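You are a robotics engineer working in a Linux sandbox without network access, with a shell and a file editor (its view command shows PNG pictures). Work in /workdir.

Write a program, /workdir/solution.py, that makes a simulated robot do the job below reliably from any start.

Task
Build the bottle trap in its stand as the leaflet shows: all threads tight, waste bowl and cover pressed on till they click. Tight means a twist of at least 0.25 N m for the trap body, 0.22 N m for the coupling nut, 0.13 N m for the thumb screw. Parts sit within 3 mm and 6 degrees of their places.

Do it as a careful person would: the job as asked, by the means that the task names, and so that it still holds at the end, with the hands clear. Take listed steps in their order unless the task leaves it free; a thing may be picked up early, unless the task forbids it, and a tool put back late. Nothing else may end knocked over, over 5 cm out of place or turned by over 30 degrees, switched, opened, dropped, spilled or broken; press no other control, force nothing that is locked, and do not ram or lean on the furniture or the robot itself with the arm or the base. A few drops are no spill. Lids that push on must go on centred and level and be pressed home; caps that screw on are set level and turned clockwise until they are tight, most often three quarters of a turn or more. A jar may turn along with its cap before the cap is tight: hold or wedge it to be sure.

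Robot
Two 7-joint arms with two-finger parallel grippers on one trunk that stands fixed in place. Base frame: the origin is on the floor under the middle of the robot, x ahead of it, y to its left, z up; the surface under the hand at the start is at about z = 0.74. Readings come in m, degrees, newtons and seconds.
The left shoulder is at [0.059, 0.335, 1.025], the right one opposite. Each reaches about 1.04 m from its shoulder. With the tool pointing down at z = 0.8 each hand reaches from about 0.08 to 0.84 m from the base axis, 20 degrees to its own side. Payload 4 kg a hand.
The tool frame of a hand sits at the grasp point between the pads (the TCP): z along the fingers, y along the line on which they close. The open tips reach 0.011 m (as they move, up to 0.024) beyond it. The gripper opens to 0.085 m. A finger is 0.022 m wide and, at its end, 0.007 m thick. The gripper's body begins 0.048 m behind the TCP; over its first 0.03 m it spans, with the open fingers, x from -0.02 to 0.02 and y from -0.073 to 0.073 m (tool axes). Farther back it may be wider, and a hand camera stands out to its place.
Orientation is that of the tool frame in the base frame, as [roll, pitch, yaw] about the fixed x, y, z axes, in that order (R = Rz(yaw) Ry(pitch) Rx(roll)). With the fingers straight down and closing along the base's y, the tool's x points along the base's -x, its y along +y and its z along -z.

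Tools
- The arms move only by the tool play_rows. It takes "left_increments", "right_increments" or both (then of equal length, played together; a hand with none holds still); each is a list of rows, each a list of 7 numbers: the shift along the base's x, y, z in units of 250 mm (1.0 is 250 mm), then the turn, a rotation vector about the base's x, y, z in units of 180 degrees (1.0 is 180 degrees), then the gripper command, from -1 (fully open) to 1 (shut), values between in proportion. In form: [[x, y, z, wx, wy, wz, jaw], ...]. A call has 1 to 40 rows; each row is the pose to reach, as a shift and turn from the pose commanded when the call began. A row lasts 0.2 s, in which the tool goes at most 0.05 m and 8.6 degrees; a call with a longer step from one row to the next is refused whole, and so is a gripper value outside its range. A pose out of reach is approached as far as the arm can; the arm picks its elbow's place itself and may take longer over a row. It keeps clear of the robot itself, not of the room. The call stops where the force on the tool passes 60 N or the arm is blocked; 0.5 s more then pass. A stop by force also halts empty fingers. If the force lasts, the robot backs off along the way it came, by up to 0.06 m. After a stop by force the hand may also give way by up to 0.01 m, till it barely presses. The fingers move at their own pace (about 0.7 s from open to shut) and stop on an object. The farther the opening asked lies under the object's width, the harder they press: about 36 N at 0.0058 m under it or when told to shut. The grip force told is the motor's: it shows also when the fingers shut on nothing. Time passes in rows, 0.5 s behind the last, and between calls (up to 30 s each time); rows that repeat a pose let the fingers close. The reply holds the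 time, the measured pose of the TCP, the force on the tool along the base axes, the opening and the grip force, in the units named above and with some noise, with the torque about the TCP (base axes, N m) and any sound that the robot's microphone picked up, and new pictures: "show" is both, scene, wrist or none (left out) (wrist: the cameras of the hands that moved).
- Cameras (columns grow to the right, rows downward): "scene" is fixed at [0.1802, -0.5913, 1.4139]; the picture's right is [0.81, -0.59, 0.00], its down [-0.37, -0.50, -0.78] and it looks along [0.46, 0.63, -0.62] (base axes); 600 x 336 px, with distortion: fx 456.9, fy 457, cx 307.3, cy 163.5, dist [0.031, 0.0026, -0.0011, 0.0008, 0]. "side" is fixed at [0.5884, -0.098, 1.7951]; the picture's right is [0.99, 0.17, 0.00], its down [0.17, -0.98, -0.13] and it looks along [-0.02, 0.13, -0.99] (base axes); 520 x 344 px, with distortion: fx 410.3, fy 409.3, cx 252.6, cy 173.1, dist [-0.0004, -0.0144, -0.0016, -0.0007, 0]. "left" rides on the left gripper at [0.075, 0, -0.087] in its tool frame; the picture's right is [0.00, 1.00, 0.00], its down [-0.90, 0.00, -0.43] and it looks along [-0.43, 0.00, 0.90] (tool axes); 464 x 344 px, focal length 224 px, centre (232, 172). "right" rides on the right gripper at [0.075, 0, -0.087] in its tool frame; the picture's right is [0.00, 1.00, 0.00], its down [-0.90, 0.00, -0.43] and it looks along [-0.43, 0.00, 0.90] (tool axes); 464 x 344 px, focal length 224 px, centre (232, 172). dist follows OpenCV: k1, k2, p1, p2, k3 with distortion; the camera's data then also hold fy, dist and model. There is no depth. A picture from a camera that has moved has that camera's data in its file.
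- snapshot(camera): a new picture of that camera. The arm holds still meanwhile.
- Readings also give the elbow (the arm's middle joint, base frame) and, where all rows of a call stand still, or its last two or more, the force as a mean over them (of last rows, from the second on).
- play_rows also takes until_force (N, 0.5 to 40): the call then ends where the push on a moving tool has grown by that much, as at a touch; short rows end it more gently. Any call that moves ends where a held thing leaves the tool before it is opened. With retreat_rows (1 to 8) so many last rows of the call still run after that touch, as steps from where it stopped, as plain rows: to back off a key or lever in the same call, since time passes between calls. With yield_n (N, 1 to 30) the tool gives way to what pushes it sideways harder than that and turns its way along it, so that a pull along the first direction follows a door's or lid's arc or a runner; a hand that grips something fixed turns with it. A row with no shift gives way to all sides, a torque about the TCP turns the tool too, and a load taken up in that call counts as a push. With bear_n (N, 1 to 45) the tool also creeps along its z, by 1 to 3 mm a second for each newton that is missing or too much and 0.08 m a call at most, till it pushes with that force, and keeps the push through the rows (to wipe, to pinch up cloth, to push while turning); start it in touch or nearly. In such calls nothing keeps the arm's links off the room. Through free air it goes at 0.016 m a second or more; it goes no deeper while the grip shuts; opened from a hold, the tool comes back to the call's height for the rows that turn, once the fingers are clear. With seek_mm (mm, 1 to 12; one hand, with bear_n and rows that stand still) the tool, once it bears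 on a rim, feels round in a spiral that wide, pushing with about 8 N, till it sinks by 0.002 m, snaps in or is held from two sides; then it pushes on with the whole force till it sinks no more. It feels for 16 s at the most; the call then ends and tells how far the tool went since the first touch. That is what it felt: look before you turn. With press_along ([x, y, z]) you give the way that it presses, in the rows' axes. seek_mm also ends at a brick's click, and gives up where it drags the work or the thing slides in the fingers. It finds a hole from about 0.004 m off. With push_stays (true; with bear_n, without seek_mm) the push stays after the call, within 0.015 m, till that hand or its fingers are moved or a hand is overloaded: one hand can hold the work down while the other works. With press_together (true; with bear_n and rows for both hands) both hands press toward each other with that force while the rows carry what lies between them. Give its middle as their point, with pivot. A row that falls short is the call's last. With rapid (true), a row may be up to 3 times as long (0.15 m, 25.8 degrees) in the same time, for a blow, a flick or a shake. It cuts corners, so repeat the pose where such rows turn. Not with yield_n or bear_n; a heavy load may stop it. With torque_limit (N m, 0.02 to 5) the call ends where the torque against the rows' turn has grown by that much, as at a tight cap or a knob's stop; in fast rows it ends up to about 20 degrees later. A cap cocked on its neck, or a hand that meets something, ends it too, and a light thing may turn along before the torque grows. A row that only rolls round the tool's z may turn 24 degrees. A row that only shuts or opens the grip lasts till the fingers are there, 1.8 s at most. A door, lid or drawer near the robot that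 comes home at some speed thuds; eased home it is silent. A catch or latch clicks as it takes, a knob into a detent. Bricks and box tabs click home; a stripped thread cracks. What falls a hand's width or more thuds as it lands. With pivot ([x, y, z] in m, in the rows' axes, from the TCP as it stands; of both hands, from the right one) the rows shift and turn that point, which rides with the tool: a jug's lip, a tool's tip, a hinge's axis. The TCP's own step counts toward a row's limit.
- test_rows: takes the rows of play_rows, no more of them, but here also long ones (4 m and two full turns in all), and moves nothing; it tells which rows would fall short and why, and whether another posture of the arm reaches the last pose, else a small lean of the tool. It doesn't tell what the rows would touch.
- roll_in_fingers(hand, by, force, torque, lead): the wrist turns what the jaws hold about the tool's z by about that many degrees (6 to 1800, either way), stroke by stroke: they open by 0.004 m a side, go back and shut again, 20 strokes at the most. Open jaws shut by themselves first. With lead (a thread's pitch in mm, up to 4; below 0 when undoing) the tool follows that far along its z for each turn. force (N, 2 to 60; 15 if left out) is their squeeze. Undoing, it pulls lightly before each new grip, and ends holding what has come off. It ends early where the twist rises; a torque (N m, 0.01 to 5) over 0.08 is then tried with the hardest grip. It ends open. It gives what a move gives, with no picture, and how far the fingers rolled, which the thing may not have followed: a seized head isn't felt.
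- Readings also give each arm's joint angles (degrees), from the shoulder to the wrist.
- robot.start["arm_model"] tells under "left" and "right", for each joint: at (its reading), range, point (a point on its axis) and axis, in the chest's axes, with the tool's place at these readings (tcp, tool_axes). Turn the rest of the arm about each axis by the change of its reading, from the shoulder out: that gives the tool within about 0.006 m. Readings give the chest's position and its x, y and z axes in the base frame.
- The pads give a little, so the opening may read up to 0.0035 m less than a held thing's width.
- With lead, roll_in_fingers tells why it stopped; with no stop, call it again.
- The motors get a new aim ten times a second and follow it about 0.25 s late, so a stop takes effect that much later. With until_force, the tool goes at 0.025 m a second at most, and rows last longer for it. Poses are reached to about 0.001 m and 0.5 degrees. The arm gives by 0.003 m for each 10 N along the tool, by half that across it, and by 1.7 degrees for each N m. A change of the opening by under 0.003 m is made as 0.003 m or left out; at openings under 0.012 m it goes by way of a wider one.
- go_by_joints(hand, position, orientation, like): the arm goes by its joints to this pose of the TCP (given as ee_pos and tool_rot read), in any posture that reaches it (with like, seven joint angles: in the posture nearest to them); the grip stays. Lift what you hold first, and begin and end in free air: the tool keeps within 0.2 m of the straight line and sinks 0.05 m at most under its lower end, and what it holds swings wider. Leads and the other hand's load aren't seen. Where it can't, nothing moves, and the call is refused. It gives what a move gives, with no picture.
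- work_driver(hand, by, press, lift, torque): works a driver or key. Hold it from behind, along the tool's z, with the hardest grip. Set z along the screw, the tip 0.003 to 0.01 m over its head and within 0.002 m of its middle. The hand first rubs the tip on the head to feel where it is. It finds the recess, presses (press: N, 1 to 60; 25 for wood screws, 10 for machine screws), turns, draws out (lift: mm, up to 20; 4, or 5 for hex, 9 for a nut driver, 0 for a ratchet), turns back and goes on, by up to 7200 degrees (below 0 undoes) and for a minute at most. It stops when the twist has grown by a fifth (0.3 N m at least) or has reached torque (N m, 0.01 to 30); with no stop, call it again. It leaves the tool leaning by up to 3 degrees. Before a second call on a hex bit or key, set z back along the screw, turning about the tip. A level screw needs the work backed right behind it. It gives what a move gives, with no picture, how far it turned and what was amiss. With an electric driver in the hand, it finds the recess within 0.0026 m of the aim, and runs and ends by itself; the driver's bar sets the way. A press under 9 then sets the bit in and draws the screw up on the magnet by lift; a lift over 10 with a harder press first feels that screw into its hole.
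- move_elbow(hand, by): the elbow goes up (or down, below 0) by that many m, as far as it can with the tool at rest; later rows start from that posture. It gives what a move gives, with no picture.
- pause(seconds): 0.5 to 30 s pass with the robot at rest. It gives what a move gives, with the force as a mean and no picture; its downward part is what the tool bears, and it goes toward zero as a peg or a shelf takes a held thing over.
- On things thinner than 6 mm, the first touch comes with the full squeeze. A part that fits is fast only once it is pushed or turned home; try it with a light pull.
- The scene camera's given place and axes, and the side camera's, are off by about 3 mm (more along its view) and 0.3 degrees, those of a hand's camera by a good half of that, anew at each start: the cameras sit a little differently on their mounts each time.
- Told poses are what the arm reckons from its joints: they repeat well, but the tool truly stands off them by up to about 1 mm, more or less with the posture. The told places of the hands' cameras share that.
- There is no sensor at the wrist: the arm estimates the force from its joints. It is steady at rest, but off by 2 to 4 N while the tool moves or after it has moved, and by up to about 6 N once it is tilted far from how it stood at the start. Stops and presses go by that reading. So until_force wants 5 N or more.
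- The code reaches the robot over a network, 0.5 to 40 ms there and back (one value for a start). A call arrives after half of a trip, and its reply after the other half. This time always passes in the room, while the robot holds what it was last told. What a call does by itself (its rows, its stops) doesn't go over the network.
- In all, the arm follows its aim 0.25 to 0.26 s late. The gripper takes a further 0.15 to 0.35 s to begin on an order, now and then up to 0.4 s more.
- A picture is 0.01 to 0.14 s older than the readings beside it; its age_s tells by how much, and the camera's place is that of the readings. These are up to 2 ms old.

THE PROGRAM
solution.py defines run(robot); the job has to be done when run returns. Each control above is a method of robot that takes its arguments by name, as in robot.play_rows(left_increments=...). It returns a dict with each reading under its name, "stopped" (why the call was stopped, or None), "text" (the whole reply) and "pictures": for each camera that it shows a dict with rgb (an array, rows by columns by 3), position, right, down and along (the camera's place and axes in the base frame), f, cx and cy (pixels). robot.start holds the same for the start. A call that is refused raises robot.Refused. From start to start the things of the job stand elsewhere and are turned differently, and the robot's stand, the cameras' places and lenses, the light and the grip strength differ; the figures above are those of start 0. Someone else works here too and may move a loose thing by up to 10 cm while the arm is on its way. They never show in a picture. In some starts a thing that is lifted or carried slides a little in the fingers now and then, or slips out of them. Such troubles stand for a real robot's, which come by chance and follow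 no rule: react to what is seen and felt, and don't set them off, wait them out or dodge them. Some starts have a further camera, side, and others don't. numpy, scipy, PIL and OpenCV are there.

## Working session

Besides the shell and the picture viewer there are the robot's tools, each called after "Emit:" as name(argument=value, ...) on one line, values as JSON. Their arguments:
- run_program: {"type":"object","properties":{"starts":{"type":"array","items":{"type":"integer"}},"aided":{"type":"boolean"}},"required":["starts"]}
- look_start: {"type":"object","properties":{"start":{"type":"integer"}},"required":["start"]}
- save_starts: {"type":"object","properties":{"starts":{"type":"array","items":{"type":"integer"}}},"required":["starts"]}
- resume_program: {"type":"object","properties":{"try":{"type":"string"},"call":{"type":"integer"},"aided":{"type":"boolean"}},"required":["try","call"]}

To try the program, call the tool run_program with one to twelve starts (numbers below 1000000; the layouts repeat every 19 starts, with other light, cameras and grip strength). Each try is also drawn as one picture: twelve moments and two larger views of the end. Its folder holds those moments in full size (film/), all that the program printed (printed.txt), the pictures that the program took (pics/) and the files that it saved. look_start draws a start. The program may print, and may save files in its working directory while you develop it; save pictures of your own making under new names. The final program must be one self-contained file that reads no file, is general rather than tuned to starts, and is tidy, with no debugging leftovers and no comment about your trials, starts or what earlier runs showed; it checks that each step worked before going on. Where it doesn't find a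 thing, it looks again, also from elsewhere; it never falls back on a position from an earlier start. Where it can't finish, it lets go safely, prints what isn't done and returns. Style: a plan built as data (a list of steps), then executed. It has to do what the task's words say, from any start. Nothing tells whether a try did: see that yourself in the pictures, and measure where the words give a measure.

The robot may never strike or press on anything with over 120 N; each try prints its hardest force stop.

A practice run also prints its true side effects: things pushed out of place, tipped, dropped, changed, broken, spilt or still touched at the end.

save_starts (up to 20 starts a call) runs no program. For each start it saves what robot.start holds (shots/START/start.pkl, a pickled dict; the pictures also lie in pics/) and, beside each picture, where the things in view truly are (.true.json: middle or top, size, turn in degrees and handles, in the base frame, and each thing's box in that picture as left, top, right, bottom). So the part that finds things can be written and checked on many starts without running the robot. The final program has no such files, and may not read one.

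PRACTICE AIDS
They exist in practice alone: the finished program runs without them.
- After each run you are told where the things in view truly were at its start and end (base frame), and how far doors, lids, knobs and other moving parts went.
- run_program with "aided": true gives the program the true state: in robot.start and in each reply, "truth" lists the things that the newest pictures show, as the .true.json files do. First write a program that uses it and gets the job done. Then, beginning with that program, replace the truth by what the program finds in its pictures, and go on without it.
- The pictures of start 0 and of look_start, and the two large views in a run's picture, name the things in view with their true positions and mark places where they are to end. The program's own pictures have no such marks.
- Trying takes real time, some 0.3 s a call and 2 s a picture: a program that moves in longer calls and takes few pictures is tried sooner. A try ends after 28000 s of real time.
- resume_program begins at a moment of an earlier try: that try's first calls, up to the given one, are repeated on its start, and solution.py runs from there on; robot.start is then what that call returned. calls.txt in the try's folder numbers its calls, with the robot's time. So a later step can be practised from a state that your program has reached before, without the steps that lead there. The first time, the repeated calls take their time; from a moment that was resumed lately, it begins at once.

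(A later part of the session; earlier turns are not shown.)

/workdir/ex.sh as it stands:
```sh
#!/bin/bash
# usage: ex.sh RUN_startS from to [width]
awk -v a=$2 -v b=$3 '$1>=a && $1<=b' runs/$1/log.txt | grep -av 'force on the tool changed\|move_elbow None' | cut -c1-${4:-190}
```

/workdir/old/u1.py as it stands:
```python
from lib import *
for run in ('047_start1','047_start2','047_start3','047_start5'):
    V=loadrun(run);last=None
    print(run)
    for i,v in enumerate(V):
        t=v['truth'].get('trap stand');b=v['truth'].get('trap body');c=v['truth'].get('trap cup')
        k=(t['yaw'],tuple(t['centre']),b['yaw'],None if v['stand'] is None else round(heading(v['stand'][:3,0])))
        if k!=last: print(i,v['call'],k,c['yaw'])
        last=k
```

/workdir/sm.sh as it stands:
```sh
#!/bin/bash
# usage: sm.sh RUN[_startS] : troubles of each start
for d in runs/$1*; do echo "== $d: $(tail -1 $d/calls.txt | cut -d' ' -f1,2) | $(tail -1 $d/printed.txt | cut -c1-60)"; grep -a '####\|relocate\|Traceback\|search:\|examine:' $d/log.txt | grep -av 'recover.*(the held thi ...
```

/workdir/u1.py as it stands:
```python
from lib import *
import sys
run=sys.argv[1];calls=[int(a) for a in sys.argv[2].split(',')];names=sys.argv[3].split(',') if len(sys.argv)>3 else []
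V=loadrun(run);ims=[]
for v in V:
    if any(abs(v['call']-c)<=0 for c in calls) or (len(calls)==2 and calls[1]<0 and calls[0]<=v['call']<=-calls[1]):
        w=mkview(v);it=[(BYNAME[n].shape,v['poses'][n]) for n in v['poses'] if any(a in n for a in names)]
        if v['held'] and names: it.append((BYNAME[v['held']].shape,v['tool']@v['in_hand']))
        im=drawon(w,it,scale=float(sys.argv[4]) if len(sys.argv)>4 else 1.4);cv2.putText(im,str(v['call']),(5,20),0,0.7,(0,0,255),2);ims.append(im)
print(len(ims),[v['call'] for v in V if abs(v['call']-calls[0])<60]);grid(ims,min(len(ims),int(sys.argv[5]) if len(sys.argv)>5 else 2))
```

Emit:
run_program(starts=[69,70,71,73,74,75,76,77,83], aided=true)

```text
start 69: the program ran to its end; ended at 1723 s after 1249 calls; force stops 0; side effects: none; picture: runs/064_start69/film.png
truly, at the start (base frame, m): trap cup middle [0.462, 0.019, 0.785], turned -7.0 degrees; hair sieve middle [0.544, 0.178, 0.78], turned 141.0 degrees; cup seal middle [0.641, 0.131, 0.765], turned -90.0 degrees; dip pipe middle [0.546, 0.275, 0.819], turned 95.0 degrees; pipe washer middle [0.461, 0.221, 0.766], turned -90.0 degrees; slip ring middle [0.461, 0.306, 0.765], turned -90.0 degrees; waste gasket middle [0.551, -0.129, 0.765], turned -90.0 degrees; fibre washer middle [0.641, -0.129, 0.765], turned -90.0 degrees; waste strainer middle [0.459, -0.14, 0.765], turned -69.0 degrees; trap body middle [0.641, 0.241, 0.794], turned 90.0 degrees; coupling nut middle [0.577, 0.351, 0.77], turned 151.0 degrees; waste bowl middle [0.555, -0.309, 0.78], turned -48.0 degrees; thumb screw middle [0.461, -0.277, 0.765], turned -174.0 degrees; waste cover middle [0.676, -0.279, 0.765], turned -78.0 degrees; fudge box middle [0.596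, -0.412, 0.749], turned -3.0 degrees; trap stand middle [0.586, 0.001, 0.773], turned -90.0 degrees
truly, at the end (base frame, m): trap cup middle [0.585, 0.002, 0.805], turned -92.0 degrees; hair sieve middle [0.585, 0.002, 0.819], turned 92.0 degrees; cup seal middle [0.584, 0.002, 0.818], turned -87.0 degrees; dip pipe middle [0.585, 0.002, 0.888], turned 4.0 degrees; pipe washer middle [0.584, 0.002, 0.903], turned -140.0 degrees; slip ring middle [0.585, 0.002, 0.909], turned -125.0 degrees; waste gasket middle [0.585, 0.002, 0.976], turned 15.0 degrees; fibre washer middle [0.585, 0.002, 0.981], turned -76.0 degrees; waste strainer middle [0.454, -0.139, 0.765], turned -82.0 degrees; trap body middle [0.586, -0.018, 0.859], turned -87.0 degrees; coupling nut middle [0.585, 0.002, 0.901], turned 45.0 degrees; waste bowl middle [0.585, 0.002, 0.958], turned 12.0 degrees; thumb screw middle [0.409, -0.184, 0.765], turned 123.0 degrees; waste cover middle [0.676, -0.279, 0.765], turned -78.0 degrees; brown mailer left front ear middle [0.42, -0.561, 0.741], turned to -0.0 degrees (shut 90.0, open 0.0); brown mailer left outer wall middle [0.509, -0.552, 0.741], turned to -0.0 degrees (shut 90.0, open 0.0)
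truly, parts that move: brown mailer left inner wall turns from 90 (shut) to 0 (open) degrees: 0 at the start, 0 to 0 on the way, 0 at the end; brown mailer left wall top turns from 90 (shut) to 0 (open) degrees: 0 at the start, 0 to 0 on the way, 0 at the end; brown mailer left front ear turns from 90 (shut) to 0 (open) degrees: -0 at the start, -0 to -0 on the way, -0 at the end; brown mailer left outer wall turns from 90 (shut) to 0 (open) degrees: -0 at the start, -0 to -0 on the way, -0 at the end
Stopped: no hand can get at the thumb screw. Not done: place the thumb screw, wring the thumb screw, place the waste cover, press the waste cover

start 70: the program ran to its end; ended at 795 s after 508 calls; force stops 0; side effects: none; picture: runs/064_start70/film.png
truly, at the start (base frame, m): trap cup middle [0.535, 0.136, 0.785], turned -71.0 degrees; hair sieve middle [0.479, -0.103, 0.78], turned 95.0 degrees; cup seal middle [0.641, 0.131, 0.765], turned -90.0 degrees; dip pipe middle [0.539, 0.261, 0.819], turned -54.0 degrees; pipe washer middle [0.461, 0.221, 0.766], turned -90.0 degrees; slip ring middle [0.461, 0.306, 0.765], turned -90.0 degrees; waste gasket middle [0.551, -0.129, 0.765], turned -90.0 degrees; fibre washer middle [0.641, -0.129, 0.765], turned -90.0 degrees; waste strainer middle [0.461, -0.219, 0.765], turned -90.0 degrees; trap body middle [0.648, 0.245, 0.781], turned -43.0 degrees; coupling nut middle [0.459, 0.01, 0.77], turned -56.0 degrees; waste bowl middle [0.488, -0.313, 0.78], turned 171.0 degrees; thumb screw middle [0.632, -0.282, 0.765], turned -109.0 degrees; waste cover middle [0.641, -0.219, 0.765], turned -90.0 degrees; trap stand middle [0.586, 0.001, 0.773], turned -90.0 degrees; trap parts board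 middle [0.546, 0.001, 0.759], turned -90.0 degrees
truly, at the end (base frame, m): trap cup middle [0.586, 0.0, 0.805], turned 30.0 degrees; hair sieve middle [0.587, 0.001, 0.819], turned 163.0 degrees; cup seal middle [0.577, 0.032, 0.82], turned -155.0 degrees; dip pipe middle [0.539, 0.261, 0.819], turned -54.0 degrees; pipe washer middle [0.461, 0.221, 0.766], turned -90.0 degrees; slip ring middle [0.461, 0.306, 0.765], turned -90.0 degrees; waste gasket middle [0.551, -0.129, 0.765], turned -90.0 degrees; fibre washer middle [0.641, -0.129, 0.765], turned -90.0 degrees; waste strainer middle [0.461, -0.219, 0.765], turned -90.0 degrees; trap body middle [0.648, 0.245, 0.781], turned -43.0 degrees; coupling nut middle [0.459, 0.01, 0.77], turned -56.0 degrees; waste bowl middle [0.488, -0.313, 0.78], turned 171.0 degrees; thumb screw middle [0.63, -0.282, 0.765], turned 173.0 degrees; waste cover middle [0.641, -0.219, 0.765], turned -90.0 degrees; cup divider middle [0.593, 0.634, 0.806], turned -90.0 degrees; brown mailer left front ear middle [0.419, -0.561, 0.741], turned to -0.0 degrees (shut 90.0, open 0.0)
truly, parts that move: brown mailer left inner wall turns from 90 (shut) to 0 (open) degrees: 0 at the start, 0 to 0 on the way, 0 at the end; brown mailer left wall top turns from 90 (shut) to 0 (open) degrees: 0 at the start, 0 to 0 on the way, 0 at the end; brown mailer left front ear turns from 90 (shut) to 0 (open) degrees: -0 at the start, -0 to -0 on the way, -0 at the end; brown mailer left outer wall turns from 90 (shut) to 0 (open) degrees: -0 at the start, -0 to -0 on the way, -0 at the end
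Stopped: the cup seal does not sit right. Not done: place the cup seal, place the trap body, screw the trap body, place the dip pipe, place the pipe washer, place the slip ring, place the coupling nut, screw the coupling nut, place the waste bowl, press the waste bowl, place the waste gasket, place the fibre washer, place the waste strainer, place the thumb screw, wring the thumb screw, place the waste cover, press the waste cover

start 71: the program ran to its end; ended at 2050 s after 1454 calls; force stops 0; side effects: none; picture: runs/064_start71/film.png
truly, at the start (base frame, m): trap cup middle [0.454, 0.097, 0.785], turned -19.0 degrees; hair sieve middle [0.551, 0.131, 0.78], turned -90.0 degrees; cup seal middle [0.641, 0.131, 0.765], turned -90.0 degrees; dip pipe middle [0.619, 0.227, 0.819], turned 167.0 degrees; pipe washer middle [0.461, 0.221, 0.766], turned -90.0 degrees; slip ring middle [0.461, 0.306, 0.765], turned -90.0 degrees; waste gasket middle [0.551, -0.129, 0.765], turned -90.0 degrees; fibre washer middle [0.641, -0.129, 0.765], turned -90.0 degrees; waste strainer middle [0.675, -0.225, 0.765], turned -99.0 degrees; trap body middle [0.682, 0.349, 0.777], turned 21.0 degrees; coupling nut middle [0.557, 0.347, 0.77], turned 91.0 degrees; waste bowl middle [0.461, -0.129, 0.78], turned -90.0 degrees; thumb screw middle [0.491, -0.285, 0.765], turned -33.0 degrees; waste cover middle [0.559, -0.315, 0.765], turned 27.0 degrees; trap stand middle [0.586, 0.001, 0.773], turned -90.0 degrees; trap parts board middle [0.546, 0.001, 0.759], turned -90.0 degrees
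truly, at the end (base frame, m): trap cup middle [0.588, 0.001, 0.805], turned -151.0 degrees; hair sieve middle [0.589, 0.001, 0.819], turned -153.0 degrees; cup seal middle [0.588, 0.001, 0.818], turned -104.0 degrees; dip pipe middle [0.588, 0.001, 0.888], turned 75.0 degrees; pipe washer middle [0.588, 0.001, 0.903], turned -138.0 degrees; slip ring middle [0.588, 0.001, 0.909], turned -129.0 degrees; waste gasket middle [0.588, 0.001, 0.976], turned -108.0 degrees; fibre washer middle [0.588, 0.001, 0.981], turned -86.0 degrees; waste strainer middle [0.588, 0.0, 0.976], turned -38.0 degrees; trap body middle [0.589, -0.019, 0.859], turned -88.0 degrees; coupling nut middle [0.588, 0.001, 0.901], turned 154.0 degrees; waste bowl middle [0.588, 0.001, 0.958], turned -29.0 degrees; thumb screw middle [0.588, 0.001, 0.979], turned 64.0 degrees; waste cover middle [0.588, 0.001, 0.999], turned 65.0 degrees; cup divider middle [0.593, 0.634, 0.806], turned -90.0 degrees; brown mailer left front ear middle [0.419, -0.561, 0.741], turned to -0.0 degrees (shut 90.0, open 0.0)
truly, parts that move: brown mailer left inner wall turns from 90 (shut) to 0 (open) degrees: 0 at the start, 0 to 0 on the way, 0 at the end; brown mailer left wall top turns from 90 (shut) to 0 (open) degrees: 0 at the start, 0 to 0 on the way, 0 at the end; brown mailer left front ear turns from 90 (shut) to 0 (open) degrees: -0 at the start, -0 to -0 on the way, -0 at the end; brown mailer left outer wall turns from 90 (shut) to 0 (open) degrees: -0 at the start, -0 to -0 on the way, -0 at the end
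The bottle trap is built.

start 73: the program ran to its end; ended at 1875 s after 1304 calls; force stops 0; side effects: none; picture: runs/064_start73/film.png
truly, at the start (base frame, m): trap cup middle [0.461, 0.181, 0.785], turned -90.0 degrees; hair sieve middle [0.551, 0.181, 0.78], turned -90.0 degrees; cup seal middle [0.641, 0.181, 0.765], turned -90.0 degrees; dip pipe middle [0.632, 0.396, 0.819], turned 87.0 degrees; pipe washer middle [0.461, 0.271, 0.766], turned -90.0 degrees; slip ring middle [0.461, 0.356, 0.765], turned -90.0 degrees; waste gasket middle [0.551, -0.079, 0.765], turned -90.0 degrees; fibre washer middle [0.641, -0.079, 0.765], turned -90.0 degrees; waste strainer middle [0.458, 0.028, 0.765], turned -60.0 degrees; trap body middle [0.667, 0.31, 0.779], turned 4.0 degrees; coupling nut middle [0.571, 0.4, 0.77], turned -3.0 degrees; waste bowl middle [0.482, -0.252, 0.78], turned 30.0 degrees; thumb screw middle [0.458, -0.182, 0.765], turned 78.0 degrees; waste cover middle [0.678, -0.196, 0.765], turned 42.0 degrees; trap stand middle [0.586, 0.051, 0.773], turned -90.0 degrees; trap parts board middle [0.546, 0.051, 0.759], turned -90.0 degrees
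truly, at the end (base frame, m): trap cup middle [0.587, 0.05, 0.805], turned -153.0 degrees; hair sieve middle [0.588, 0.05, 0.819], turned -171.0 degrees; cup seal middle [0.587, 0.05, 0.818], turned -153.0 degrees; dip pipe middle [0.572, 0.18, 0.783], turned 3.0 degrees; pipe washer middle [0.586, 0.051, 0.9], turned -174.0 degrees; slip ring middle [0.588, 0.051, 0.906], turned 139.0 degrees; waste gasket middle [0.551, -0.079, 0.765], turned -90.0 degrees; fibre washer middle [0.641, -0.079, 0.765], turned -90.0 degrees; waste strainer middle [0.456, 0.028, 0.765], turned -59.0 degrees; trap body middle [0.587, 0.03, 0.859], turned -89.0 degrees; coupling nut middle [0.587, 0.05, 0.901], turned -107.0 degrees; waste bowl middle [0.587, 0.051, 0.94], turned 103.0 degrees; thumb screw middle [0.459, -0.18, 0.765], turned 71.0 degrees; waste cover middle [0.678, -0.196, 0.765], turned 42.0 degrees; brown mailer left front ear middle [0.42, -0.511, 0.741], turned to -0.0 degrees (shut 90.0, open 0.0); cup divider middle [0.593, 0.684, 0.806], turned -90.0 degrees
truly, parts that move: brown mailer left front ear turns from 90 (shut) to 0 (open) degrees: -0 at the start, -0 to -0 on the way, -0 at the end; brown mailer left wall top turns from 90 (shut) to 0 (open) degrees: 0 at the start, 0 to 0 on the way, 0 at the end; brown mailer left outer wall turns from 90 (shut) to 0 (open) degrees: -0 at the start, -0 to -0 on the way, -0 at the end; brown mailer left inner wall turns from 90 (shut) to 0 (open) degrees: 0 at the start, 0 to 0 on the way, 0 at the end
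Stopped: not to be seen: waste bowl. Not done: place the waste bowl, press the waste bowl, place the waste gasket, place the fibre washer, place the waste strainer, place the thumb screw, wring the thumb screw, place the waste cover, press the waste cover

start 74: the program ran to its end; ended at 2896 s after 1969 calls; force stops 1, the hardest at 67 N; side effects: none; picture: runs/064_start74/film.png
truly, at the start (base frame, m): trap cup middle [0.461, 0.081, 0.785], turned -90.0 degrees; hair sieve middle [0.454, -0.027, 0.78], turned -120.0 degrees; cup seal middle [0.641, 0.081, 0.765], turned -90.0 degrees; dip pipe middle [0.551, 0.171, 0.819], turned -90.0 degrees; pipe washer middle [0.461, 0.171, 0.766], turned -90.0 degrees; slip ring middle [0.461, 0.256, 0.765], turned -90.0 degrees; waste gasket middle [0.551, -0.179, 0.765], turned -90.0 degrees; fibre washer middle [0.641, -0.179, 0.765], turned -90.0 degrees; waste strainer middle [0.461, -0.269, 0.765], turned -90.0 degrees; trap body middle [0.693, 0.248, 0.776], turned -43.0 degrees; coupling nut middle [0.563, 0.089, 0.77], turned -140.0 degrees; waste bowl middle [0.548, -0.264, 0.78], turned -31.0 degrees; thumb screw middle [0.6, -0.353, 0.765], turned -27.0 degrees; waste cover middle [0.67, -0.287, 0.765], turned 8.0 degrees; trap stand middle [0.586, -0.049, 0.773], turned -90.0 degrees; trap parts board middle [0.546, -0.049, 0.759], turned -90.0 degrees
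truly, at the end (base frame, m): trap cup middle [0.687, -0.207, 0.787], turned 32.0 degrees; hair sieve middle [0.699, -0.229, 0.783], turned 30.0 degrees; cup seal middle [0.693, -0.219, 0.785], turned 75.0 degrees; dip pipe middle [0.727, -0.279, 0.778], turned 38.0 degrees; pipe washer middle [0.734, -0.293, 0.777], turned -120.0 degrees; slip ring middle [0.737, -0.297, 0.776], turned -151.0 degrees; waste gasket middle [0.773, -0.36, 0.769], turned 37.0 degrees; fibre washer middle [0.601, -0.306, 0.758], turned -98.0 degrees; waste strainer middle [0.548, -0.138, 0.778], turned -127.0 degrees; trap body middle [0.728, -0.244, 0.774], turned 31.0 degrees; coupling nut middle [0.733, -0.291, 0.777], turned 66.0 degrees; waste bowl middle [0.76, -0.34, 0.771], turned 28.0 degrees; thumb screw middle [0.489, -0.239, 0.765], turned 158.0 degrees; waste cover middle [0.641, -0.33, 0.765], turned 73.0 degrees; cup divider middle [0.593, 0.584, 0.806], turned -90.0 degrees; brown mailer left front ear middle [0.42, -0.611, 0.741], turned to -0.0 degrees (shut 90.0, open 0.0)
truly, parts that move: brown mailer left inner wall turns from 90 (shut) to 0 (open) degrees: 0 at the start, 0 to 0 on the way, 0 at the end; brown mailer left wall top turns from 90 (shut) to 0 (open) degrees: 0 at the start, 0 to 0 on the way, 0 at the end; brown mailer left front ear turns from 90 (shut) to 0 (open) degrees: -0 at the start, -0 to -0 on the way, -0 at the end
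Stopped: the waste strainer is not where it was. Not done: place the thumb screw, wring the thumb screw, place the waste cover, press the waste cover

start 75: the program ran to its end; ended at 793 s after 460 calls; force stops 0; side effects: none; picture: runs/064_start75/film.png
truly, at the start (base frame, m): trap cup middle [0.455, 0.065, 0.785], turned 151.0 degrees; hair sieve middle [0.537, 0.108, 0.78], turned 76.0 degrees; cup seal middle [0.641, 0.081, 0.765], turned -90.0 degrees; dip pipe middle [0.528, 0.193, 0.819], turned -95.0 degrees; pipe washer middle [0.461, 0.171, 0.766], turned -90.0 degrees; slip ring middle [0.461, 0.256, 0.765], turned -90.0 degrees; waste gasket middle [0.551, -0.179, 0.765], turned -90.0 degrees; fibre washer middle [0.641, -0.179, 0.765], turned -90.0 degrees; waste strainer middle [0.461, -0.269, 0.765], turned -90.0 degrees; trap body middle [0.64, 0.192, 0.781], turned -126.0 degrees; coupling nut middle [0.611, 0.299, 0.77], turned -55.0 degrees; waste bowl middle [0.452, -0.057, 0.78], turned 79.0 degrees; thumb screw middle [0.456, -0.2, 0.765], turned 23.0 degrees; waste cover middle [0.55, -0.327, 0.765], turned 69.0 degrees; trap stand middle [0.586, -0.049, 0.773], turned -90.0 degrees; trap parts board middle [0.546, -0.049, 0.759], turned -90.0 degrees
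truly, at the end (base frame, m): trap cup middle [0.586, -0.049, 0.805], turned 148.0 degrees; hair sieve middle [0.585, -0.05, 0.819], turned 39.0 degrees; cup seal middle [0.584, -0.013, 0.805], turned -120.0 degrees; dip pipe middle [0.528, 0.193, 0.819], turned -95.0 degrees; pipe washer middle [0.461, 0.171, 0.766], turned -90.0 degrees; slip ring middle [0.461, 0.256, 0.765], turned -90.0 degrees; waste gasket middle [0.551, -0.179, 0.765], turned -90.0 degrees; fibre washer middle [0.641, -0.179, 0.765], turned -90.0 degrees; waste strainer middle [0.461, -0.269, 0.765], turned -90.0 degrees; trap body middle [0.64, 0.192, 0.781], turned -126.0 degrees; coupling nut middle [0.611, 0.299, 0.77], turned -55.0 degrees; waste bowl middle [0.452, -0.057, 0.78], turned 79.0 degrees; thumb screw middle [0.456, -0.197, 0.765], turned 93.0 degrees; waste cover middle [0.55, -0.327, 0.765], turned 69.0 degrees; cup divider middle [0.593, 0.584, 0.806], turned -90.0 degrees; brown mailer left front ear middle [0.419, -0.611, 0.741], turned to -0.0 degrees (shut 90.0, open 0.0)
truly, parts that move: brown mailer left inner wall turns from 90 (shut) to 0 (open) degrees: 0 at the start, 0 to 0 on the way, 0 at the end; brown mailer left wall top turns from 90 (shut) to 0 (open) degrees: 0 at the start, 0 to 0 on the way, 0 at the end; brown mailer left front ear turns from 90 (shut) to 0 (open) degrees: -0 at the start, -0 to -0 on the way, -0 at the end
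Stopped: not to be seen: cup seal. Not done: place the cup seal, place the trap body, screw the trap body, place the dip pipe, place the pipe washer, place the slip ring, place the coupling nut, screw the coupling nut, place the waste bowl, press the waste bowl, place the waste gasket, place the fibre washer, place the waste strainer, place the thumb screw, wring the thumb screw, place the waste cover, press the waste cover

start 76: the program ran to its end; ended at 2158 s after 1526 calls; force stops 0; side effects: none; picture: runs/064_start76/film.png
truly, at the start (base frame, m): trap cup middle [0.511, 0.181, 0.785], turned -90.0 degrees; hair sieve middle [0.601, 0.181, 0.78], turned -90.0 degrees; cup seal middle [0.691, 0.181, 0.765], turned -90.0 degrees; dip pipe middle [0.513, 0.086, 0.819], turned -21.0 degrees; pipe washer middle [0.511, 0.271, 0.766], turned -90.0 degrees; slip ring middle [0.511, 0.356, 0.765], turned -90.0 degrees; waste gasket middle [0.601, -0.079, 0.765], turned -90.0 degrees; fibre washer middle [0.691, -0.079, 0.765], turned -90.0 degrees; waste strainer middle [0.553, -0.219, 0.765], turned 159.0 degrees; trap body middle [0.691, 0.291, 0.794], turned 90.0 degrees; coupling nut middle [0.576, 0.321, 0.77], turned 169.0 degrees; waste bowl middle [0.511, -0.079, 0.78], turned -90.0 degrees; thumb screw middle [0.705, -0.267, 0.765], turned -179.0 degrees; waste cover middle [0.638, -0.216, 0.765], turned 0.0 degrees; trap stand middle [0.636, 0.051, 0.773], turned -90.0 degrees; trap parts board middle [0.596, 0.051, 0.759], turned -90.0 degrees
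truly, at the end (base frame, m): trap cup middle [0.473, -0.281, 0.786], turned -114.0 degrees; hair sieve middle [0.51, -0.297, 0.784], turned -113.0 degrees; cup seal middle [0.485, -0.287, 0.785], turned -113.0 degrees; dip pipe middle [0.55, -0.314, 0.787], turned -113.0 degrees; pipe washer middle [0.563, -0.321, 0.787], turned -113.0 degrees; waste gasket middle [0.715, -0.291, 0.758], turned 84.0 degrees; fibre washer middle [0.515, -0.179, 0.758], turned 89.0 degrees; waste strainer middle [0.593, -0.05, 0.772], turned -150.0 degrees; trap body middle [0.516, -0.319, 0.777], turned -113.0 degrees; coupling nut middle [0.562, -0.319, 0.787], turned 67.0 degrees; waste bowl middle [0.614, -0.342, 0.788], turned -114.0 degrees; thumb screw middle [0.638, -0.352, 0.788], turned -113.0 degrees; waste cover middle [0.768, -0.218, 0.757], turned 104.0 degrees; brown mailer left front ear middle [0.47, -0.511, 0.741], turned to -0.0 degrees (shut 90.0, open 0.0); brown mailer front wall middle [0.469, -0.627, 0.741], turned to 0.0 degrees (shut 90.0, open 0.0); brown mailer left outer wall middle [0.559, -0.502, 0.741], turned to -0.0 degrees (shut 90.0, open 0.0)
truly, parts that move: brown mailer left front ear turns from 90 (shut) to 0 (open) degrees: -0 at the start, -0 to -0 on the way, -0 at the end; brown mailer left wall top turns from 90 (shut) to 0 (open) degrees: 0 at the start, 0 to 0 on the way, 0 at the end; brown mailer front wall turns from 90 (shut) to 0 (open) degrees: 0 at the start, 0 to 0 on the way, 0 at the end; brown mailer left inner wall turns from 90 (shut) to 0 (open) degrees: 0 at the start, 0 to 0 on the way, 0 at the end; brown mailer left outer wall turns from 90 (shut) to 0 (open) degrees: -0 at the start, -0 to -0 on the way, -0 at the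 end
Stopped: moved: thumb screw. Not done: place the thumb screw, wring the thumb screw, place the waste cover, press the waste cover

start 77: the program ran to its end; ended at 1204 s after 694 calls; force stops 0; side effects: none; picture: runs/064_start77/film.png
truly, at the start (base frame, m): trap cup middle [0.459, -0.011, 0.785], turned -23.0 degrees; hair sieve middle [0.491, 0.117, 0.78], turned 179.0 degrees; cup seal middle [0.641, 0.131, 0.765], turned -90.0 degrees; dip pipe middle [0.547, 0.255, 0.819], turned 146.0 degrees; pipe washer middle [0.461, 0.221, 0.766], turned -90.0 degrees; slip ring middle [0.461, 0.306, 0.765], turned -90.0 degrees; waste gasket middle [0.551, -0.129, 0.765], turned -90.0 degrees; fibre washer middle [0.641, -0.129, 0.765], turned -90.0 degrees; waste strainer middle [0.487, -0.256, 0.765], turned -54.0 degrees; trap body middle [0.641, 0.241, 0.794], turned 90.0 degrees; coupling nut middle [0.641, 0.339, 0.77], turned 60.0 degrees; waste bowl middle [0.461, -0.129, 0.78], turned -90.0 degrees; thumb screw middle [0.662, -0.206, 0.765], turned 86.0 degrees; waste cover middle [0.632, -0.294, 0.765], turned -53.0 degrees; fudge box middle [0.596, -0.412, 0.749], turned -3.0 degrees; trap stand middle [0.586, 0.001, 0.773], turned -90.0 degrees
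truly, at the end (base frame, m): trap cup middle [0.585, 0.001, 0.805], turned 150.0 degrees; hair sieve middle [0.585, 0.001, 0.819], turned -46.0 degrees; cup seal middle [0.585, 0.001, 0.818], turned -86.0 degrees; dip pipe middle [0.454, 0.312, 0.784], turned -122.0 degrees; pipe washer middle [0.461, 0.221, 0.766], turned -90.0 degrees; slip ring middle [0.45, 0.31, 0.765], turned -91.0 degrees; waste gasket middle [0.551, -0.129, 0.765], turned -90.0 degrees; fibre washer middle [0.641, -0.129, 0.765], turned -90.0 degrees; waste strainer middle [0.487, -0.256, 0.765], turned -54.0 degrees; trap body middle [0.607, 0.245, 0.781], turned 32.0 degrees; coupling nut middle [0.641, 0.339, 0.77], turned 60.0 degrees; waste bowl middle [0.461, -0.129, 0.78], turned -90.0 degrees; thumb screw middle [0.659, -0.206, 0.765], turned 169.0 degrees; waste cover middle [0.632, -0.294, 0.765], turned -53.0 degrees; cup divider middle [0.593, 0.634, 0.806], turned -90.0 degrees; brown mailer left front ear middle [0.42, -0.561, 0.741], turned to -0.0 degrees (shut 90.0, open 0.0)
truly, parts that move: brown mailer left inner wall turns from 90 (shut) to 0 (open) degrees: 0 at the start, 0 to 0 on the way, 0 at the end; brown mailer left wall top turns from 90 (shut) to 0 (open) degrees: 0 at the start, 0 to 0 on the way, 0 at the end; brown mailer left front ear turns from 90 (shut) to 0 (open) degrees: -0 at the start, -0 to -0 on the way, -0 at the end; brown mailer left outer wall turns from 90 (shut) to 0 (open) degrees: -0 at the start, -0 to -0 on the way, -0 at the end
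Stopped: not to be seen: dip pipe. Not done: place the trap body, screw the trap body, place the dip pipe, place the pipe washer, place the slip ring, place the coupling nut, screw the coupling nut, place the waste bowl, press the waste bowl, place the waste gasket, place the fibre washer, place the waste strainer, place the thumb screw, wring the thumb screw, place the waste cover, press the waste cover

start 83: the program ran to its end; ended at 2319 s after 1683 calls; force stops 0; side effects: none; picture: runs/064_start83/film.png
truly, at the start (base frame, m): trap cup middle [0.461, 0.131, 0.785], turned -90.0 degrees; hair sieve middle [0.46, 0.032, 0.78], turned -22.0 degrees; cup seal middle [0.641, 0.131, 0.765], turned -90.0 degrees; dip pipe middle [0.551, 0.221, 0.819], turned -90.0 degrees; pipe washer middle [0.461, 0.221, 0.766], turned -90.0 degrees; slip ring middle [0.461, 0.306, 0.765], turned -90.0 degrees; waste gasket middle [0.551, -0.129, 0.765], turned -90.0 degrees; fibre washer middle [0.641, -0.129, 0.765], turned -90.0 degrees; waste strainer middle [0.478, -0.285, 0.765], turned -161.0 degrees; trap body middle [0.641, 0.241, 0.794], turned 90.0 degrees; coupling nut middle [0.544, 0.335, 0.77], turned 14.0 degrees; waste bowl middle [0.461, -0.129, 0.78], turned -90.0 degrees; thumb screw middle [0.492, -0.203, 0.765], turned -143.0 degrees; waste cover middle [0.59, -0.21, 0.765], turned 71.0 degrees; trap stand middle [0.586, 0.001, 0.773], turned -90.0 degrees; trap parts board middle [0.546, 0.001, 0.759], turned -90.0 degrees
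truly, at the end (base frame, m): trap cup middle [0.587, 0.001, 0.805], turned -152.0 degrees; hair sieve middle [0.586, 0.001, 0.819], turned -9.0 degrees; cup seal middle [0.586, 0.001, 0.818], turned -107.0 degrees; dip pipe middle [0.587, 0.001, 0.888], turned 167.0 degrees; pipe washer middle [0.587, 0.001, 0.903], turned -139.0 degrees; slip ring middle [0.587, 0.0, 0.909], turned 116.0 degrees; waste gasket middle [0.587, 0.001, 0.976], turned -92.0 degrees; fibre washer middle [0.587, 0.001, 0.981], turned -90.0 degrees; waste strainer middle [0.587, 0.001, 0.976], turned -93.0 degrees; trap body middle [0.588, -0.019, 0.859], turned -86.0 degrees; coupling nut middle [0.587, 0.001, 0.901], turned -87.0 degrees; waste bowl middle [0.587, 0.001, 0.958], turned -175.0 degrees; thumb screw middle [0.587, 0.001, 0.979], turned 124.0 degrees; waste cover middle [0.587, 0.001, 0.999], turned 147.0 degrees; cup divider middle [0.593, 0.634, 0.806], turned -90.0 degrees; brown mailer left front ear middle [0.419, -0.561, 0.742], turned to 0.0 degrees (shut 90.0, open 0.0)
truly, parts that move: brown mailer left inner wall turns from 90 (shut) to 0 (open) degrees: 0 at the start, 0 to 0 on the way, -0 at the end; brown mailer left wall top turns from 90 (shut) to 0 (open) degrees: 0 at the start, 0 to 0 on the way, 0 at the end; brown mailer left front ear turns from 90 (shut) to 0 (open) degrees: -0 at the start, -0 to -0 on the way, 0 at the end; brown mailer left outer wall turns from 90 (shut) to 0 (open) degrees: -0 at the start, -0 to -0 on the way, 0 at the end; brown mailer left lid wing turns from 90 (shut) to 0 (open) degrees: 0 at the start, 0 to 0 on the way, 0 at the end; brown mailer left back ear turns from 90 (shut) to 0 (open) degrees: -0 at the start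, -0 to -0 on the way, -0 at the end
The bottle trap is built.
```

```bash
cd /workdir && N=100 W=150 ./sm.sh 064_start69 | tail -32; N=100 W=150 ./sm.sh 064_start70 | tail -24;  N=100 W=150 ./sm.sh 064_start75 | tail -14
```

```text
1190 shove #### thumb screw
1190 shove: #### False
1190 shove #### thumb screw
1190 shove: #### False
1190 no hand can get at the thumb screw
1204 examine: False 0.25/0.56 [569.5 1.9 976.5] yaw -176.7 tilt 122.9 TRUE [ 409. -184.] yaw 123.0 tilt 91 z [0.752, 0.778]
1204 relocate thumb screw, {}
1204 shove #### thumb screw
1204 shove: #### False
1204 shove #### thumb screw
1204 shove: #### False
1204 no hand can get at the thumb screw
1218 examine: False 0.28/0.56 [569.5 1.7 976.6] yaw -176.7 tilt 122.9 TRUE [ 409. -184.] yaw 123.0 tilt 91 z [0.752, 0.778]
1218 relocate thumb screw, {}
1218 shove #### thumb screw
1218 shove: #### False
1218 shove #### thumb screw
1218 shove: #### False
1218 no hand can get at the thumb screw
1232 examine: False 0.26/0.56 [571.9 -5.5 974.5] yaw -99.2 tilt 122.1 TRUE [ 409. -184.] yaw 123.0 tilt 91 z [0.752, 0.778]
1232 relocate thumb screw, {}
1232 shove #### thumb screw
1232 shove: #### False
1232 shove #### thumb screw
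1232 shove: #### False
1232 no hand can get at the thumb screw
1246 examine: False 0.28/0.56 [569.3 2.3 976.8] yaw -176.7 tilt 123.0 TRUE [ 409. -184.] yaw 123.0 tilt 91 z [0.752, 0.778]
1246 relocate thumb screw, {}
1246 shove #### thumb screw
1246 shove: #### False
1246 shove #### thumb screw
1246 shove: #### False
== runs/064_start70: 508 794.6 | Stopped: the cup seal does not sit right. Not done: place th
66 #### DROP trap cup foot [588.1 56.4 808. ] from tower 56
67 the trap cup has left the fingers
84 examine: False 0.00/0.75 ABSENT TRUE [586. 139.] yaw -180.0 tilt 90 z [0.745, 0.826]
102 search: [trap cup, [587.3 110. 785.7] yaw 0.6 tilt 89.8, TRUE [586. 139.] yaw -180.0 tilt 90 z [0.745, 0.826]]
102 relocate trap cup, {upright: True}
150 search: [trap cup, [467. 115.7 756.3] yaw 60.2 tilt 0.2, TRUE [465. 116.] yaw 150.0 tilt 0 z [0.756, 0.814]]
257 #### DROP cup seal foot [587.2 0.4 861.5] from tower 0
258 the cup seal has left the fingers
278 examine: False 0.13/0.52 [585.2 5.9 837.9] yaw -14.0 tilt 17.8 TRUE [577. 32.] yaw -155.0 tilt 90 z [0.783, 0.857]
307 examine: False 0.16/0.52 [585.2 6.4 835.9] yaw -13.0 tilt 20.8 TRUE [577. 32.] yaw -155.0 tilt 90 z [0.783, 0.857]
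307 Misplacedthe cup seal does not sit right
340 examine: False 0.16/0.52 [585.3 6.4 836. ] yaw -12.9 tilt 20.7 TRUE [577. 32.] yaw -155.0 tilt 90 z [0.783, 0.857]
340 Misplacedthe cup seal does not sit right
373 examine: False 0.09/0.52 [585.7 6.4 836. ] yaw -13.1 tilt 20.7 TRUE [577. 32.] yaw -155.0 tilt 90 z [0.783, 0.857]
373 Misplacedthe cup seal does not sit right
407 examine: False 0.17/0.52 [585.1 6. 838.1] yaw -14.0 tilt 17.6 TRUE [577. 32.] yaw -155.0 tilt 90 z [0.783, 0.857]
407 Misplacedthe cup seal does not sit right
439 examine: False 0.18/0.52 [584.9 6. 838. ] yaw -13.9 tilt 18.1 TRUE [577. 32.] yaw -155.0 tilt 90 z [0.783, 0.857]
439 Misplacedthe cup seal does not sit right
471 examine: False 0.18/0.52 [585.3 6.4 835.8] yaw -12.9 tilt 20.6 TRUE [577. 32.] yaw -155.0 tilt 90 z [0.783, 0.857]
471 Misplacedthe cup seal does not sit right
505 examine: False 0.19/0.52 [585.6 6.5 835.8] yaw -13.0 tilt 20.0 TRUE [577. 32.] yaw -155.0 tilt 90 z [0.783, 0.857]
69 #### DROP trap cup foot [586.2 -47.1 806.8] from tower 1
70 the trap cup has left the fingers
89 examine: False 0.02/0.77 ABSENT TRUE [589. 109.] yaw -85.0 tilt 172 z [0.754, 0.823]
102 search: [trap cup, [586.1 111.9 817.4] yaw 5.4 tilt 171.9, TRUE [589. 109.] yaw -85.0 tilt 172 z [0.754, 0.823]]
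102 turn_over #### trap cup
164 search: [trap cup, [ 435.4 -344.5 756.3] yaw 41.3 tilt 0.1, TRUE [ 435. -345.] yaw 93.0 tilt 0 z [0.756, 0.814]]
235 #### DROP hair sieve foot [585.9 -47.9 841.9] from tower 0
236 the hair sieve has left the fingers
255 examine: True 0.64/0.75 [586. -48.4 794.7] yaw -59.9 tilt 0.0 TRUE [585. -50.] yaw 39.0 tilt 0 z [0.795, 0.844]
277 #### DROP cup seal foot [586.8 -48.8 862.4] from tower 1
278 the cup seal has left the fingers
296 examine: False 0.13/0.59 ABSENT TRUE [584. -13.] yaw -120.0 tilt 74 z [0.77, 0.839]
369 Lostnot to be seen: cup seal
384 examine: False 0.17/0.59 ABSENT TRUE [584. -13.] yaw -120.0 tilt 74 z [0.77, 0.839]
```

```bash
cd /workdir && N=100 W=150 ./sm.sh 064_start69 | grep -v "examine: True" | head -40 | tail -28; python u1.py 064_start70 265,-278 "cup seal" 1.3 3; cp v/a.png v/b.png; python u1.py 064_start75 284,-296 "cup seal" 1.3 3; python -c "
import cv2,numpy as np
a,b=cv2.imread('v/b.png'),cv2.imread('v/a.png');cv2.imwrite('v/a.png',np.vstack([a[:450],b[:450]]))"
```

```text
350 search: [trap body, [612.3 181.8 756.4] yaw 75.5 tilt 0.1, TRUE [613. 181.] yaw 76.0 tilt 0 z [0.756, 0.832]]
790 #### DROP waste bowl foot [ 554.3 -307.6 924.6] from tower 312
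791 the waste bowl has left the fingers
807 examine: False 0.10/0.75 ABSENT TRUE [ 556. -307.] yaw -50.0 tilt 0 z [0.756, 0.804]
823 search: [waste bowl, [ 555.2 -306.8 756.3] yaw -1.7 tilt 0.0, TRUE [ 556. -307.] yaw -50.0 tilt 0 z [0.756, 0.804]]
913 #### DROP waste gasket foot [ 550.8 -127.9 919.8] from tower 136
914 the waste gasket has left the fingers
931 examine: False 0.01/0.74 ABSENT TRUE [ 546. -140.] yaw -89.0 tilt 0 z [0.763, 0.768]
946 search: [waste gasket, [ 544.7 -139.7 763.3] yaw -0.0 tilt 0.0, TRUE [ 546. -140.] yaw -89.0 tilt 0 z [0.763, 0.768]]
1082 #### DROP waste strainer foot [ 474.4 -128.3 1003.5] from tower 171
1083 the waste strainer has left the fingers
1118 #### DROP thumb screw foot [ 488.6 -182.8 1006.2] from tower 209
1119 the thumb screw has left the fingers
1135 examine: False 0.32/0.56 [588. 17.6 973.8] yaw 3.3 tilt 123.0 TRUE [ 409. -184.] yaw 123.0 tilt 91 z [0.752, 0.778]
1159 the fingers missed the thumb screw
1176 examine: False 0.28/0.56 [569.4 1.8 976.6] yaw -176.7 tilt 122.8 TRUE [ 409. -184.] yaw 123.0 tilt 91 z [0.752, 0.778]
1176 relocate thumb screw, {}
1176 shove #### thumb screw
1176 shove: #### False
1176 shove #### thumb screw
1176 shove: #### False
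1176 no hand can get at the thumb screw
1190 examine: False 0.28/0.56 [569.5 2.4 975.7] yaw -176.7 tilt 122.6 TRUE [ 409. -184.] yaw 123.0 tilt 91 z [0.752, 0.778]
1190 relocate thumb screw, {}
1190 shove #### thumb screw
1190 shove: #### False
1190 shove #### thumb screw
1190 shove: #### False
3 [214, 228, 233, 236, 256, 269, 273, 278, 298, 302, 307]
3 [233, 246, 250, 255, 259, 262, 276, 287, 291, 296, 299, 302, 306, 310, 315, 318, 321, 325, 329, 332, 335, 339]
```

View /workdir/v/a.png

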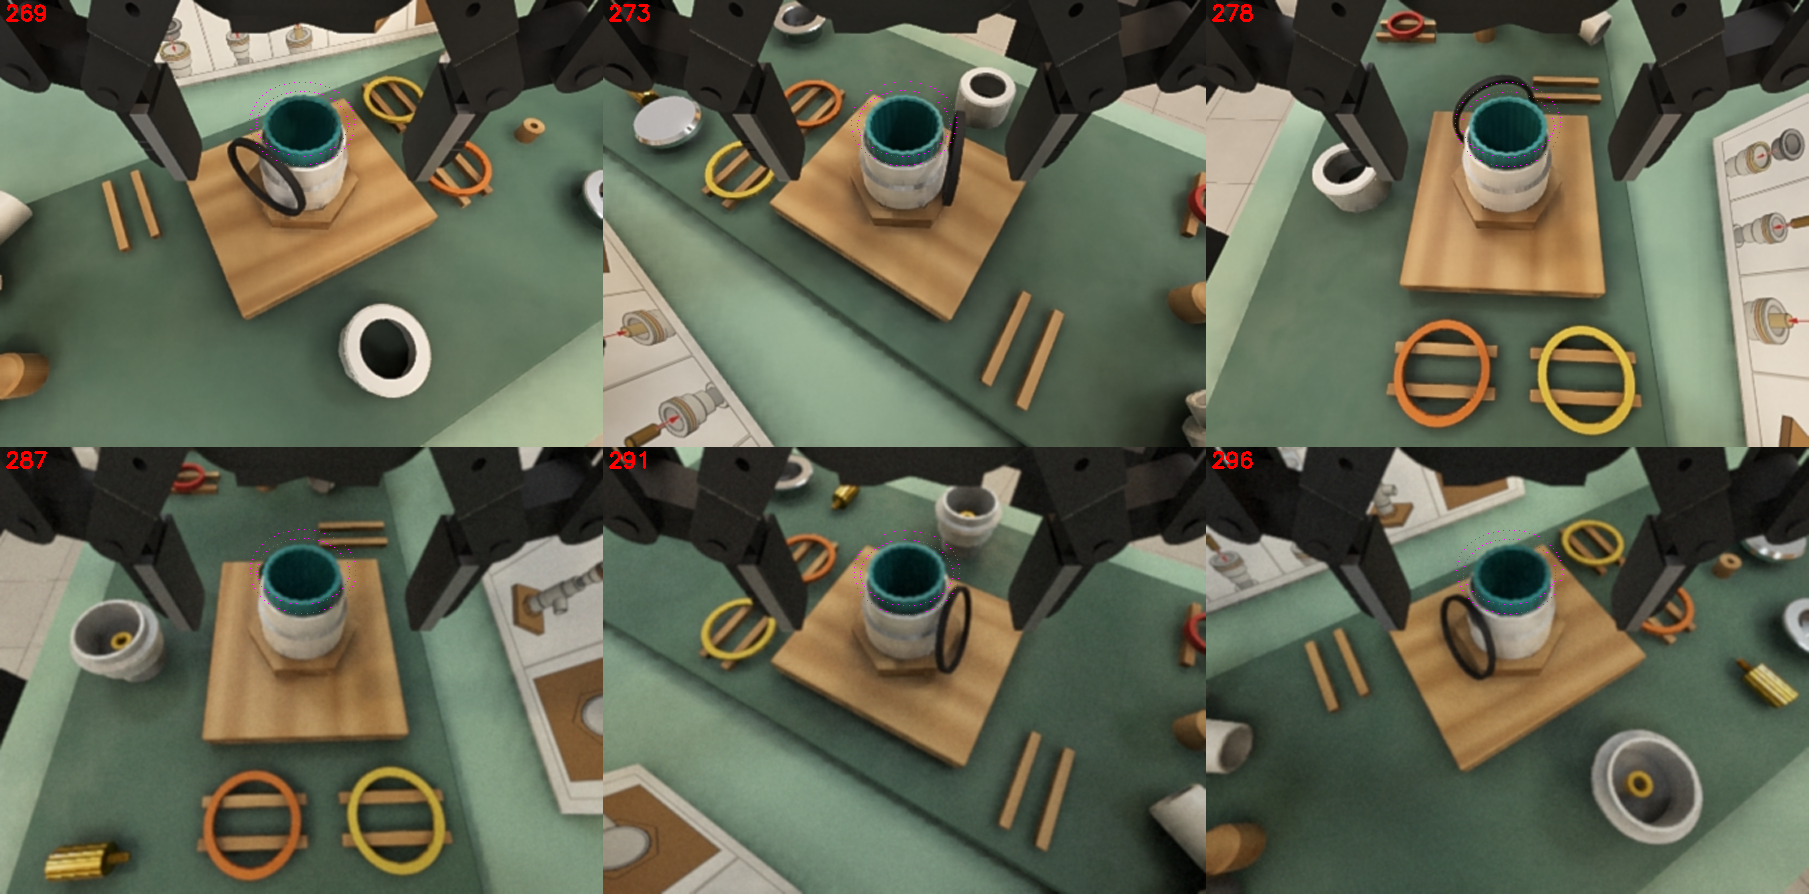

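```bash
cd /workdir && grep "examine:" runs/064_start69/log.txt | sed -n '/^ *110/p' | cut -c1-170;  N=100 W=150 ./sm.sh 064_start73 | grep -A3 "DROP dip"; N=100 W=170 ./sm.sh 064_start74 | sed -n '/DROP waste str\|DROP thumb/,$p' | head -24; N=100 W=170 ./sm.sh 064_start76 | sed -n '/DROP thumb/,$p' | head -20; N=100 W=170 ./sm.sh 064_start77 | sed -n '/DROP trap body/,$p' | head -30
```

```text
545 #### DROP dip pipe foot [587. 50.4 914.9] from tower 0
546 the dip pipe has left the fingers
564 examine: True 0.24/0.51 [586.9 50.4 825.1] yaw -90.2 tilt 0.0 TRUE [572. 180.] yaw 3.0 tilt 101 z [0.749, 0.817]
617 examine: False 0.02/0.61 ABSENT TRUE [507. 32.] yaw 70.0 tilt 176 z [0.774, 0.784]
1616 #### DROP waste strainer foot [ 587.1 -103.4 1000.4] from tower 55
1617 the waste strainer has left the fingers
1635 examine: True 0.46/0.81 [587.6 -48.6 966.9] yaw 74.8 tilt 0.0 TRUE [ 548. -138.] yaw -127.0 tilt 52 z [0.741, 0.815]
1688 TowerMovedthe waste strainer is not where it was
1696 right hand: the force on the tool passed its limit at 67 N the readings are from after the stop
1712 relocate thumb screw, {}
1729 search: [thumb screw, [ 559.7 -230.4 764. ] yaw 67.1 tilt 85.5, TRUE [ 539. -222.] yaw 68.0 tilt 90 z [0.753, 0.777]]
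1729 moved: thumb screw
1732 relocate thumb screw, {}
1749 search: [waste cover, [ 671.2 -287.1 756.3] yaw 0.0 tilt 0.0, TRUE [ 671. -287.] yaw 8.0 tilt 0 z [0.756, 0.775]]
1749 moved: waste cover
1752 relocate thumb screw, {}
1796 search: [thumb screw, [ 486. -243.2 764.9] yaw -170.7 tilt 90.0, TRUE [ 489. -265.] yaw -170.0 tilt 90 z [0.752, 0.777]]
1825 TowerMovedthe waste strainer is not where it was
1871 search: [waste cover, [ 641.4 -330.7 756.3] yaw -0.0 tilt 0.0, TRUE [ 641. -330.] yaw 73.0 tilt 0 z [0.756, 0.775]]
1871 moved: waste cover
1899 TowerMovedthe waste strainer is not where it was
505 #### DROP trap body foot [631.2 171.5 903.6] from tower 177
506 the trap body has left the fingers
523 examine: False 0.06/0.79 ABSENT TRUE [607. 245.] yaw 32.0 tilt 90 z [0.741, 0.821]
537 search: [trap body, [609.7 202.4 788.5] yaw 30.8 tilt 91.0, TRUE [607. 245.] yaw 32.0 tilt 90 z [0.741, 0.821]]
537 relocate trap body, {upright: True}
537 relocate trap body, {}
617 Lostnot to be seen: dip pipe
```

```bash
cd /workdir && N=100 W=170 ./sm.sh 064_start69 | grep -A1 "DROP waste str";  N=100 W=170 ./sm.sh 064_start76 | tail -28;  ./ex.sh 064_start74 1665 1700 230 | head -30; ./ex.sh 064_start77 537 560 200 | head
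```

```text
1082 #### DROP waste strainer foot [ 474.4 -128.3 1003.5] from tower 171
1083 the waste strainer has left the fingers
799 examine: False 0.10/0.76 ABSENT TRUE [513. -76.] yaw -90.0 tilt 0 z [0.756, 0.804]
815 search: [waste bowl, [512.6 -75.7 756.3] yaw -0.3 tilt 0.1, TRUE [513. -76.] yaw -90.0 tilt 0 z [0.756, 0.804]]
909 #### DROP waste gasket foot [602.3 -76.3 919.2] from tower 134
910 the waste gasket has left the fingers
929 examine: False 0.02/0.80 ABSENT TRUE [593. -83.] yaw -85.0 tilt 0 z [0.763, 0.768]
944 search: [waste gasket, [592. -82.6 763.3] yaw 0.0 tilt 0.0, TRUE [593. -83.] yaw -85.0 tilt 0 z [0.763, 0.768]]
997 examine: True 0.65/0.80 [637.3 52.4 974.1] yaw -45.2 tilt 0.0 TRUE [636. 51.] yaw -127.0 tilt 0 z [0.974, 0.979]
1049 examine: True 0.75/0.80 [636.1 50.9 978.9] yaw -0.2 tilt 0.0 TRUE [637. 51.] yaw -90.0 tilt 0 z [0.979, 0.983]
1073 #### DROP waste strainer foot [ 613.9 -24.6 1003.2] from tower 79
1074 the waste strainer has left the fingers
1090 examine: True 0.43/0.82 [637.3 52.6 966.9] yaw 67.0 tilt 0.0 TRUE [593. -50.] yaw -150.0 tilt 4 z [0.759, 0.784]
1090 relocate thumb screw, {}
1135 search: [thumb screw, [ 551.6 -253.5 764.9] yaw 153.8 tilt 90.0, TRUE [ 542. -274.] yaw 153.0 tilt 90 z [0.755, 0.775]]
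1191 TowerMovedthe waste strainer is not where it was
1241 search: [waste cover, [ 770.2 -217.4 740.3] yaw 0.0 tilt 0.0, TRUE [ 768. -218.] yaw 104.0 tilt 163 z [0.737, 0.776]]
1241 moved: waste cover
1266 search: [thumb screw, [ 530.4 -184. 756.3] yaw -0.2 tilt 0.0, TRUE [ 542. -190.] yaw 65.0 tilt 90 z [0.774, 0.796]]
1266 moved: thumb screw
1291 search: [thumb screw, [ 609.6 -383.5 751.6] yaw -6.3 tilt 93.4, TRUE [ 542. -190.] yaw 65.0 tilt 90 z [0.774, 0.796]]
1291 moved: thumb screw
1352 search: [thumb screw, [ 523.4 -184. 769.4] yaw 0.4 tilt 21.9, TRUE [ 542. -190.] yaw 65.0 tilt 90 z [0.774, 0.796]]
1352 the fingers met something beside the thumb screw
1388 search: [thumb screw, [ 544.1 -190.1 757.1] yaw -2.3 tilt 19.0, TRUE [ 543. -191.] yaw 65.0 tilt 90 z [0.774, 0.796]]
1388 the fingers met something beside the thumb screw
1416 the thumb screw has left the fingers
1433 examine: False 0.06/0.64 ABSENT TRUE [ 638. -352.] yaw -113.0 tilt 89 z [0.776, 0.8]
1447 search: [thumb screw, [ 688.1 -352.6 742.4] yaw 10.7 tilt 52.6, TRUE [ 638. -352.] yaw -113.0 tilt 89 z [0.776, 0.8]]
1523 search: [thumb screw, [ 676.6 -397.4 761.5] yaw -4.2 tilt 97.4, TRUE [ 638. -352.] yaw -113.0 tilt 89 z [0.776, 0.8]]
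1673 2436.7    feel: True r [ 582.6  -67.1 1013.5] F[-1.8 -1.2 -1.5] T[ 0.72 -0.54  0.11] w 18.1 g 39 goal [ 582.9  -67.7 1003.3] foot 965.5
1682 2444.2    feel: True r [ 577.9  -64.3 1012.3] F[-1.8 -1.2 -1.1] T[ 0.52 -0.49  0.05] w 18.1 g 39 goal [ 577.7  -64.7 1004.3] foot 967.8
1688 2448.7    check_held: in hand [-22.3  -0.2  42.9] axis [ 43.65   0.1  -37.12] | [ 558.8  -96.9 1003. ] yaw -29.9 tilt 0.4 TRUE [559. -96.] yaw -90.0 tilt 1 z [0.999, 1.042]
1688 2448.7  recover #### TowerMoved('the waste strainer is not where it was')
1690 2450.9    put_away thumb screw
1695 2459.9      check_held: in hand [-12.3   0.1  52.8] axis [ 43.68   0.14 -37.08] | [ 617.7 -224.5  999. ] yaw 126.2 tilt 89.9 TRUE [ 594. -240.] yaw 67.0 tilt 13 z [0.973, 1.02]
1696 2461.3      ! play_rows stopped in row 4 (right hand): the force on the tool passed its limit at 67 N (the readings are from after the
1696 2461.3      SHORT r [ 591.3 -251.3  976.8] F[-2.5  0.1  0.9] T[ 0.2  -0.43  0.05] w 17.6 g 39 near 0 6 [ 582.8 -250.   995. ] gap [20.13  3.37] posture [ 0.42 31.13 94.28] last [ 583.8 -249.6  809.2] [ 0.37 29.28 23.5 ] q [-1
1696 2461.3  recover #### Trouble('the right hand did not arrive (stopped in row 4 (right hand): the force on the tool passed its limit at 67 N (the readings are from after the stop); the commanded pose is now the measured one)')
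1698 2463.4    put_away thumb screw
 537  832.8    search: [('trap body', '[609.7 202.4 788.5] yaw 30.8 tilt 91.0', 'TRUE [607. 245.] yaw 32.0 tilt 90 z [0.741, 0.821]')]
 537  832.8    relocate ('trap body', {'upright': True})
 537  832.8    relocate ('trap body', {})
 537  832.8      pick trap body left pitch 105 w 59 cost 4.2 posture [ 0.61 68.06 37.19] -> [  0.43  33.14 -80.28]
 542  871.2          search ['dip pipe']
```

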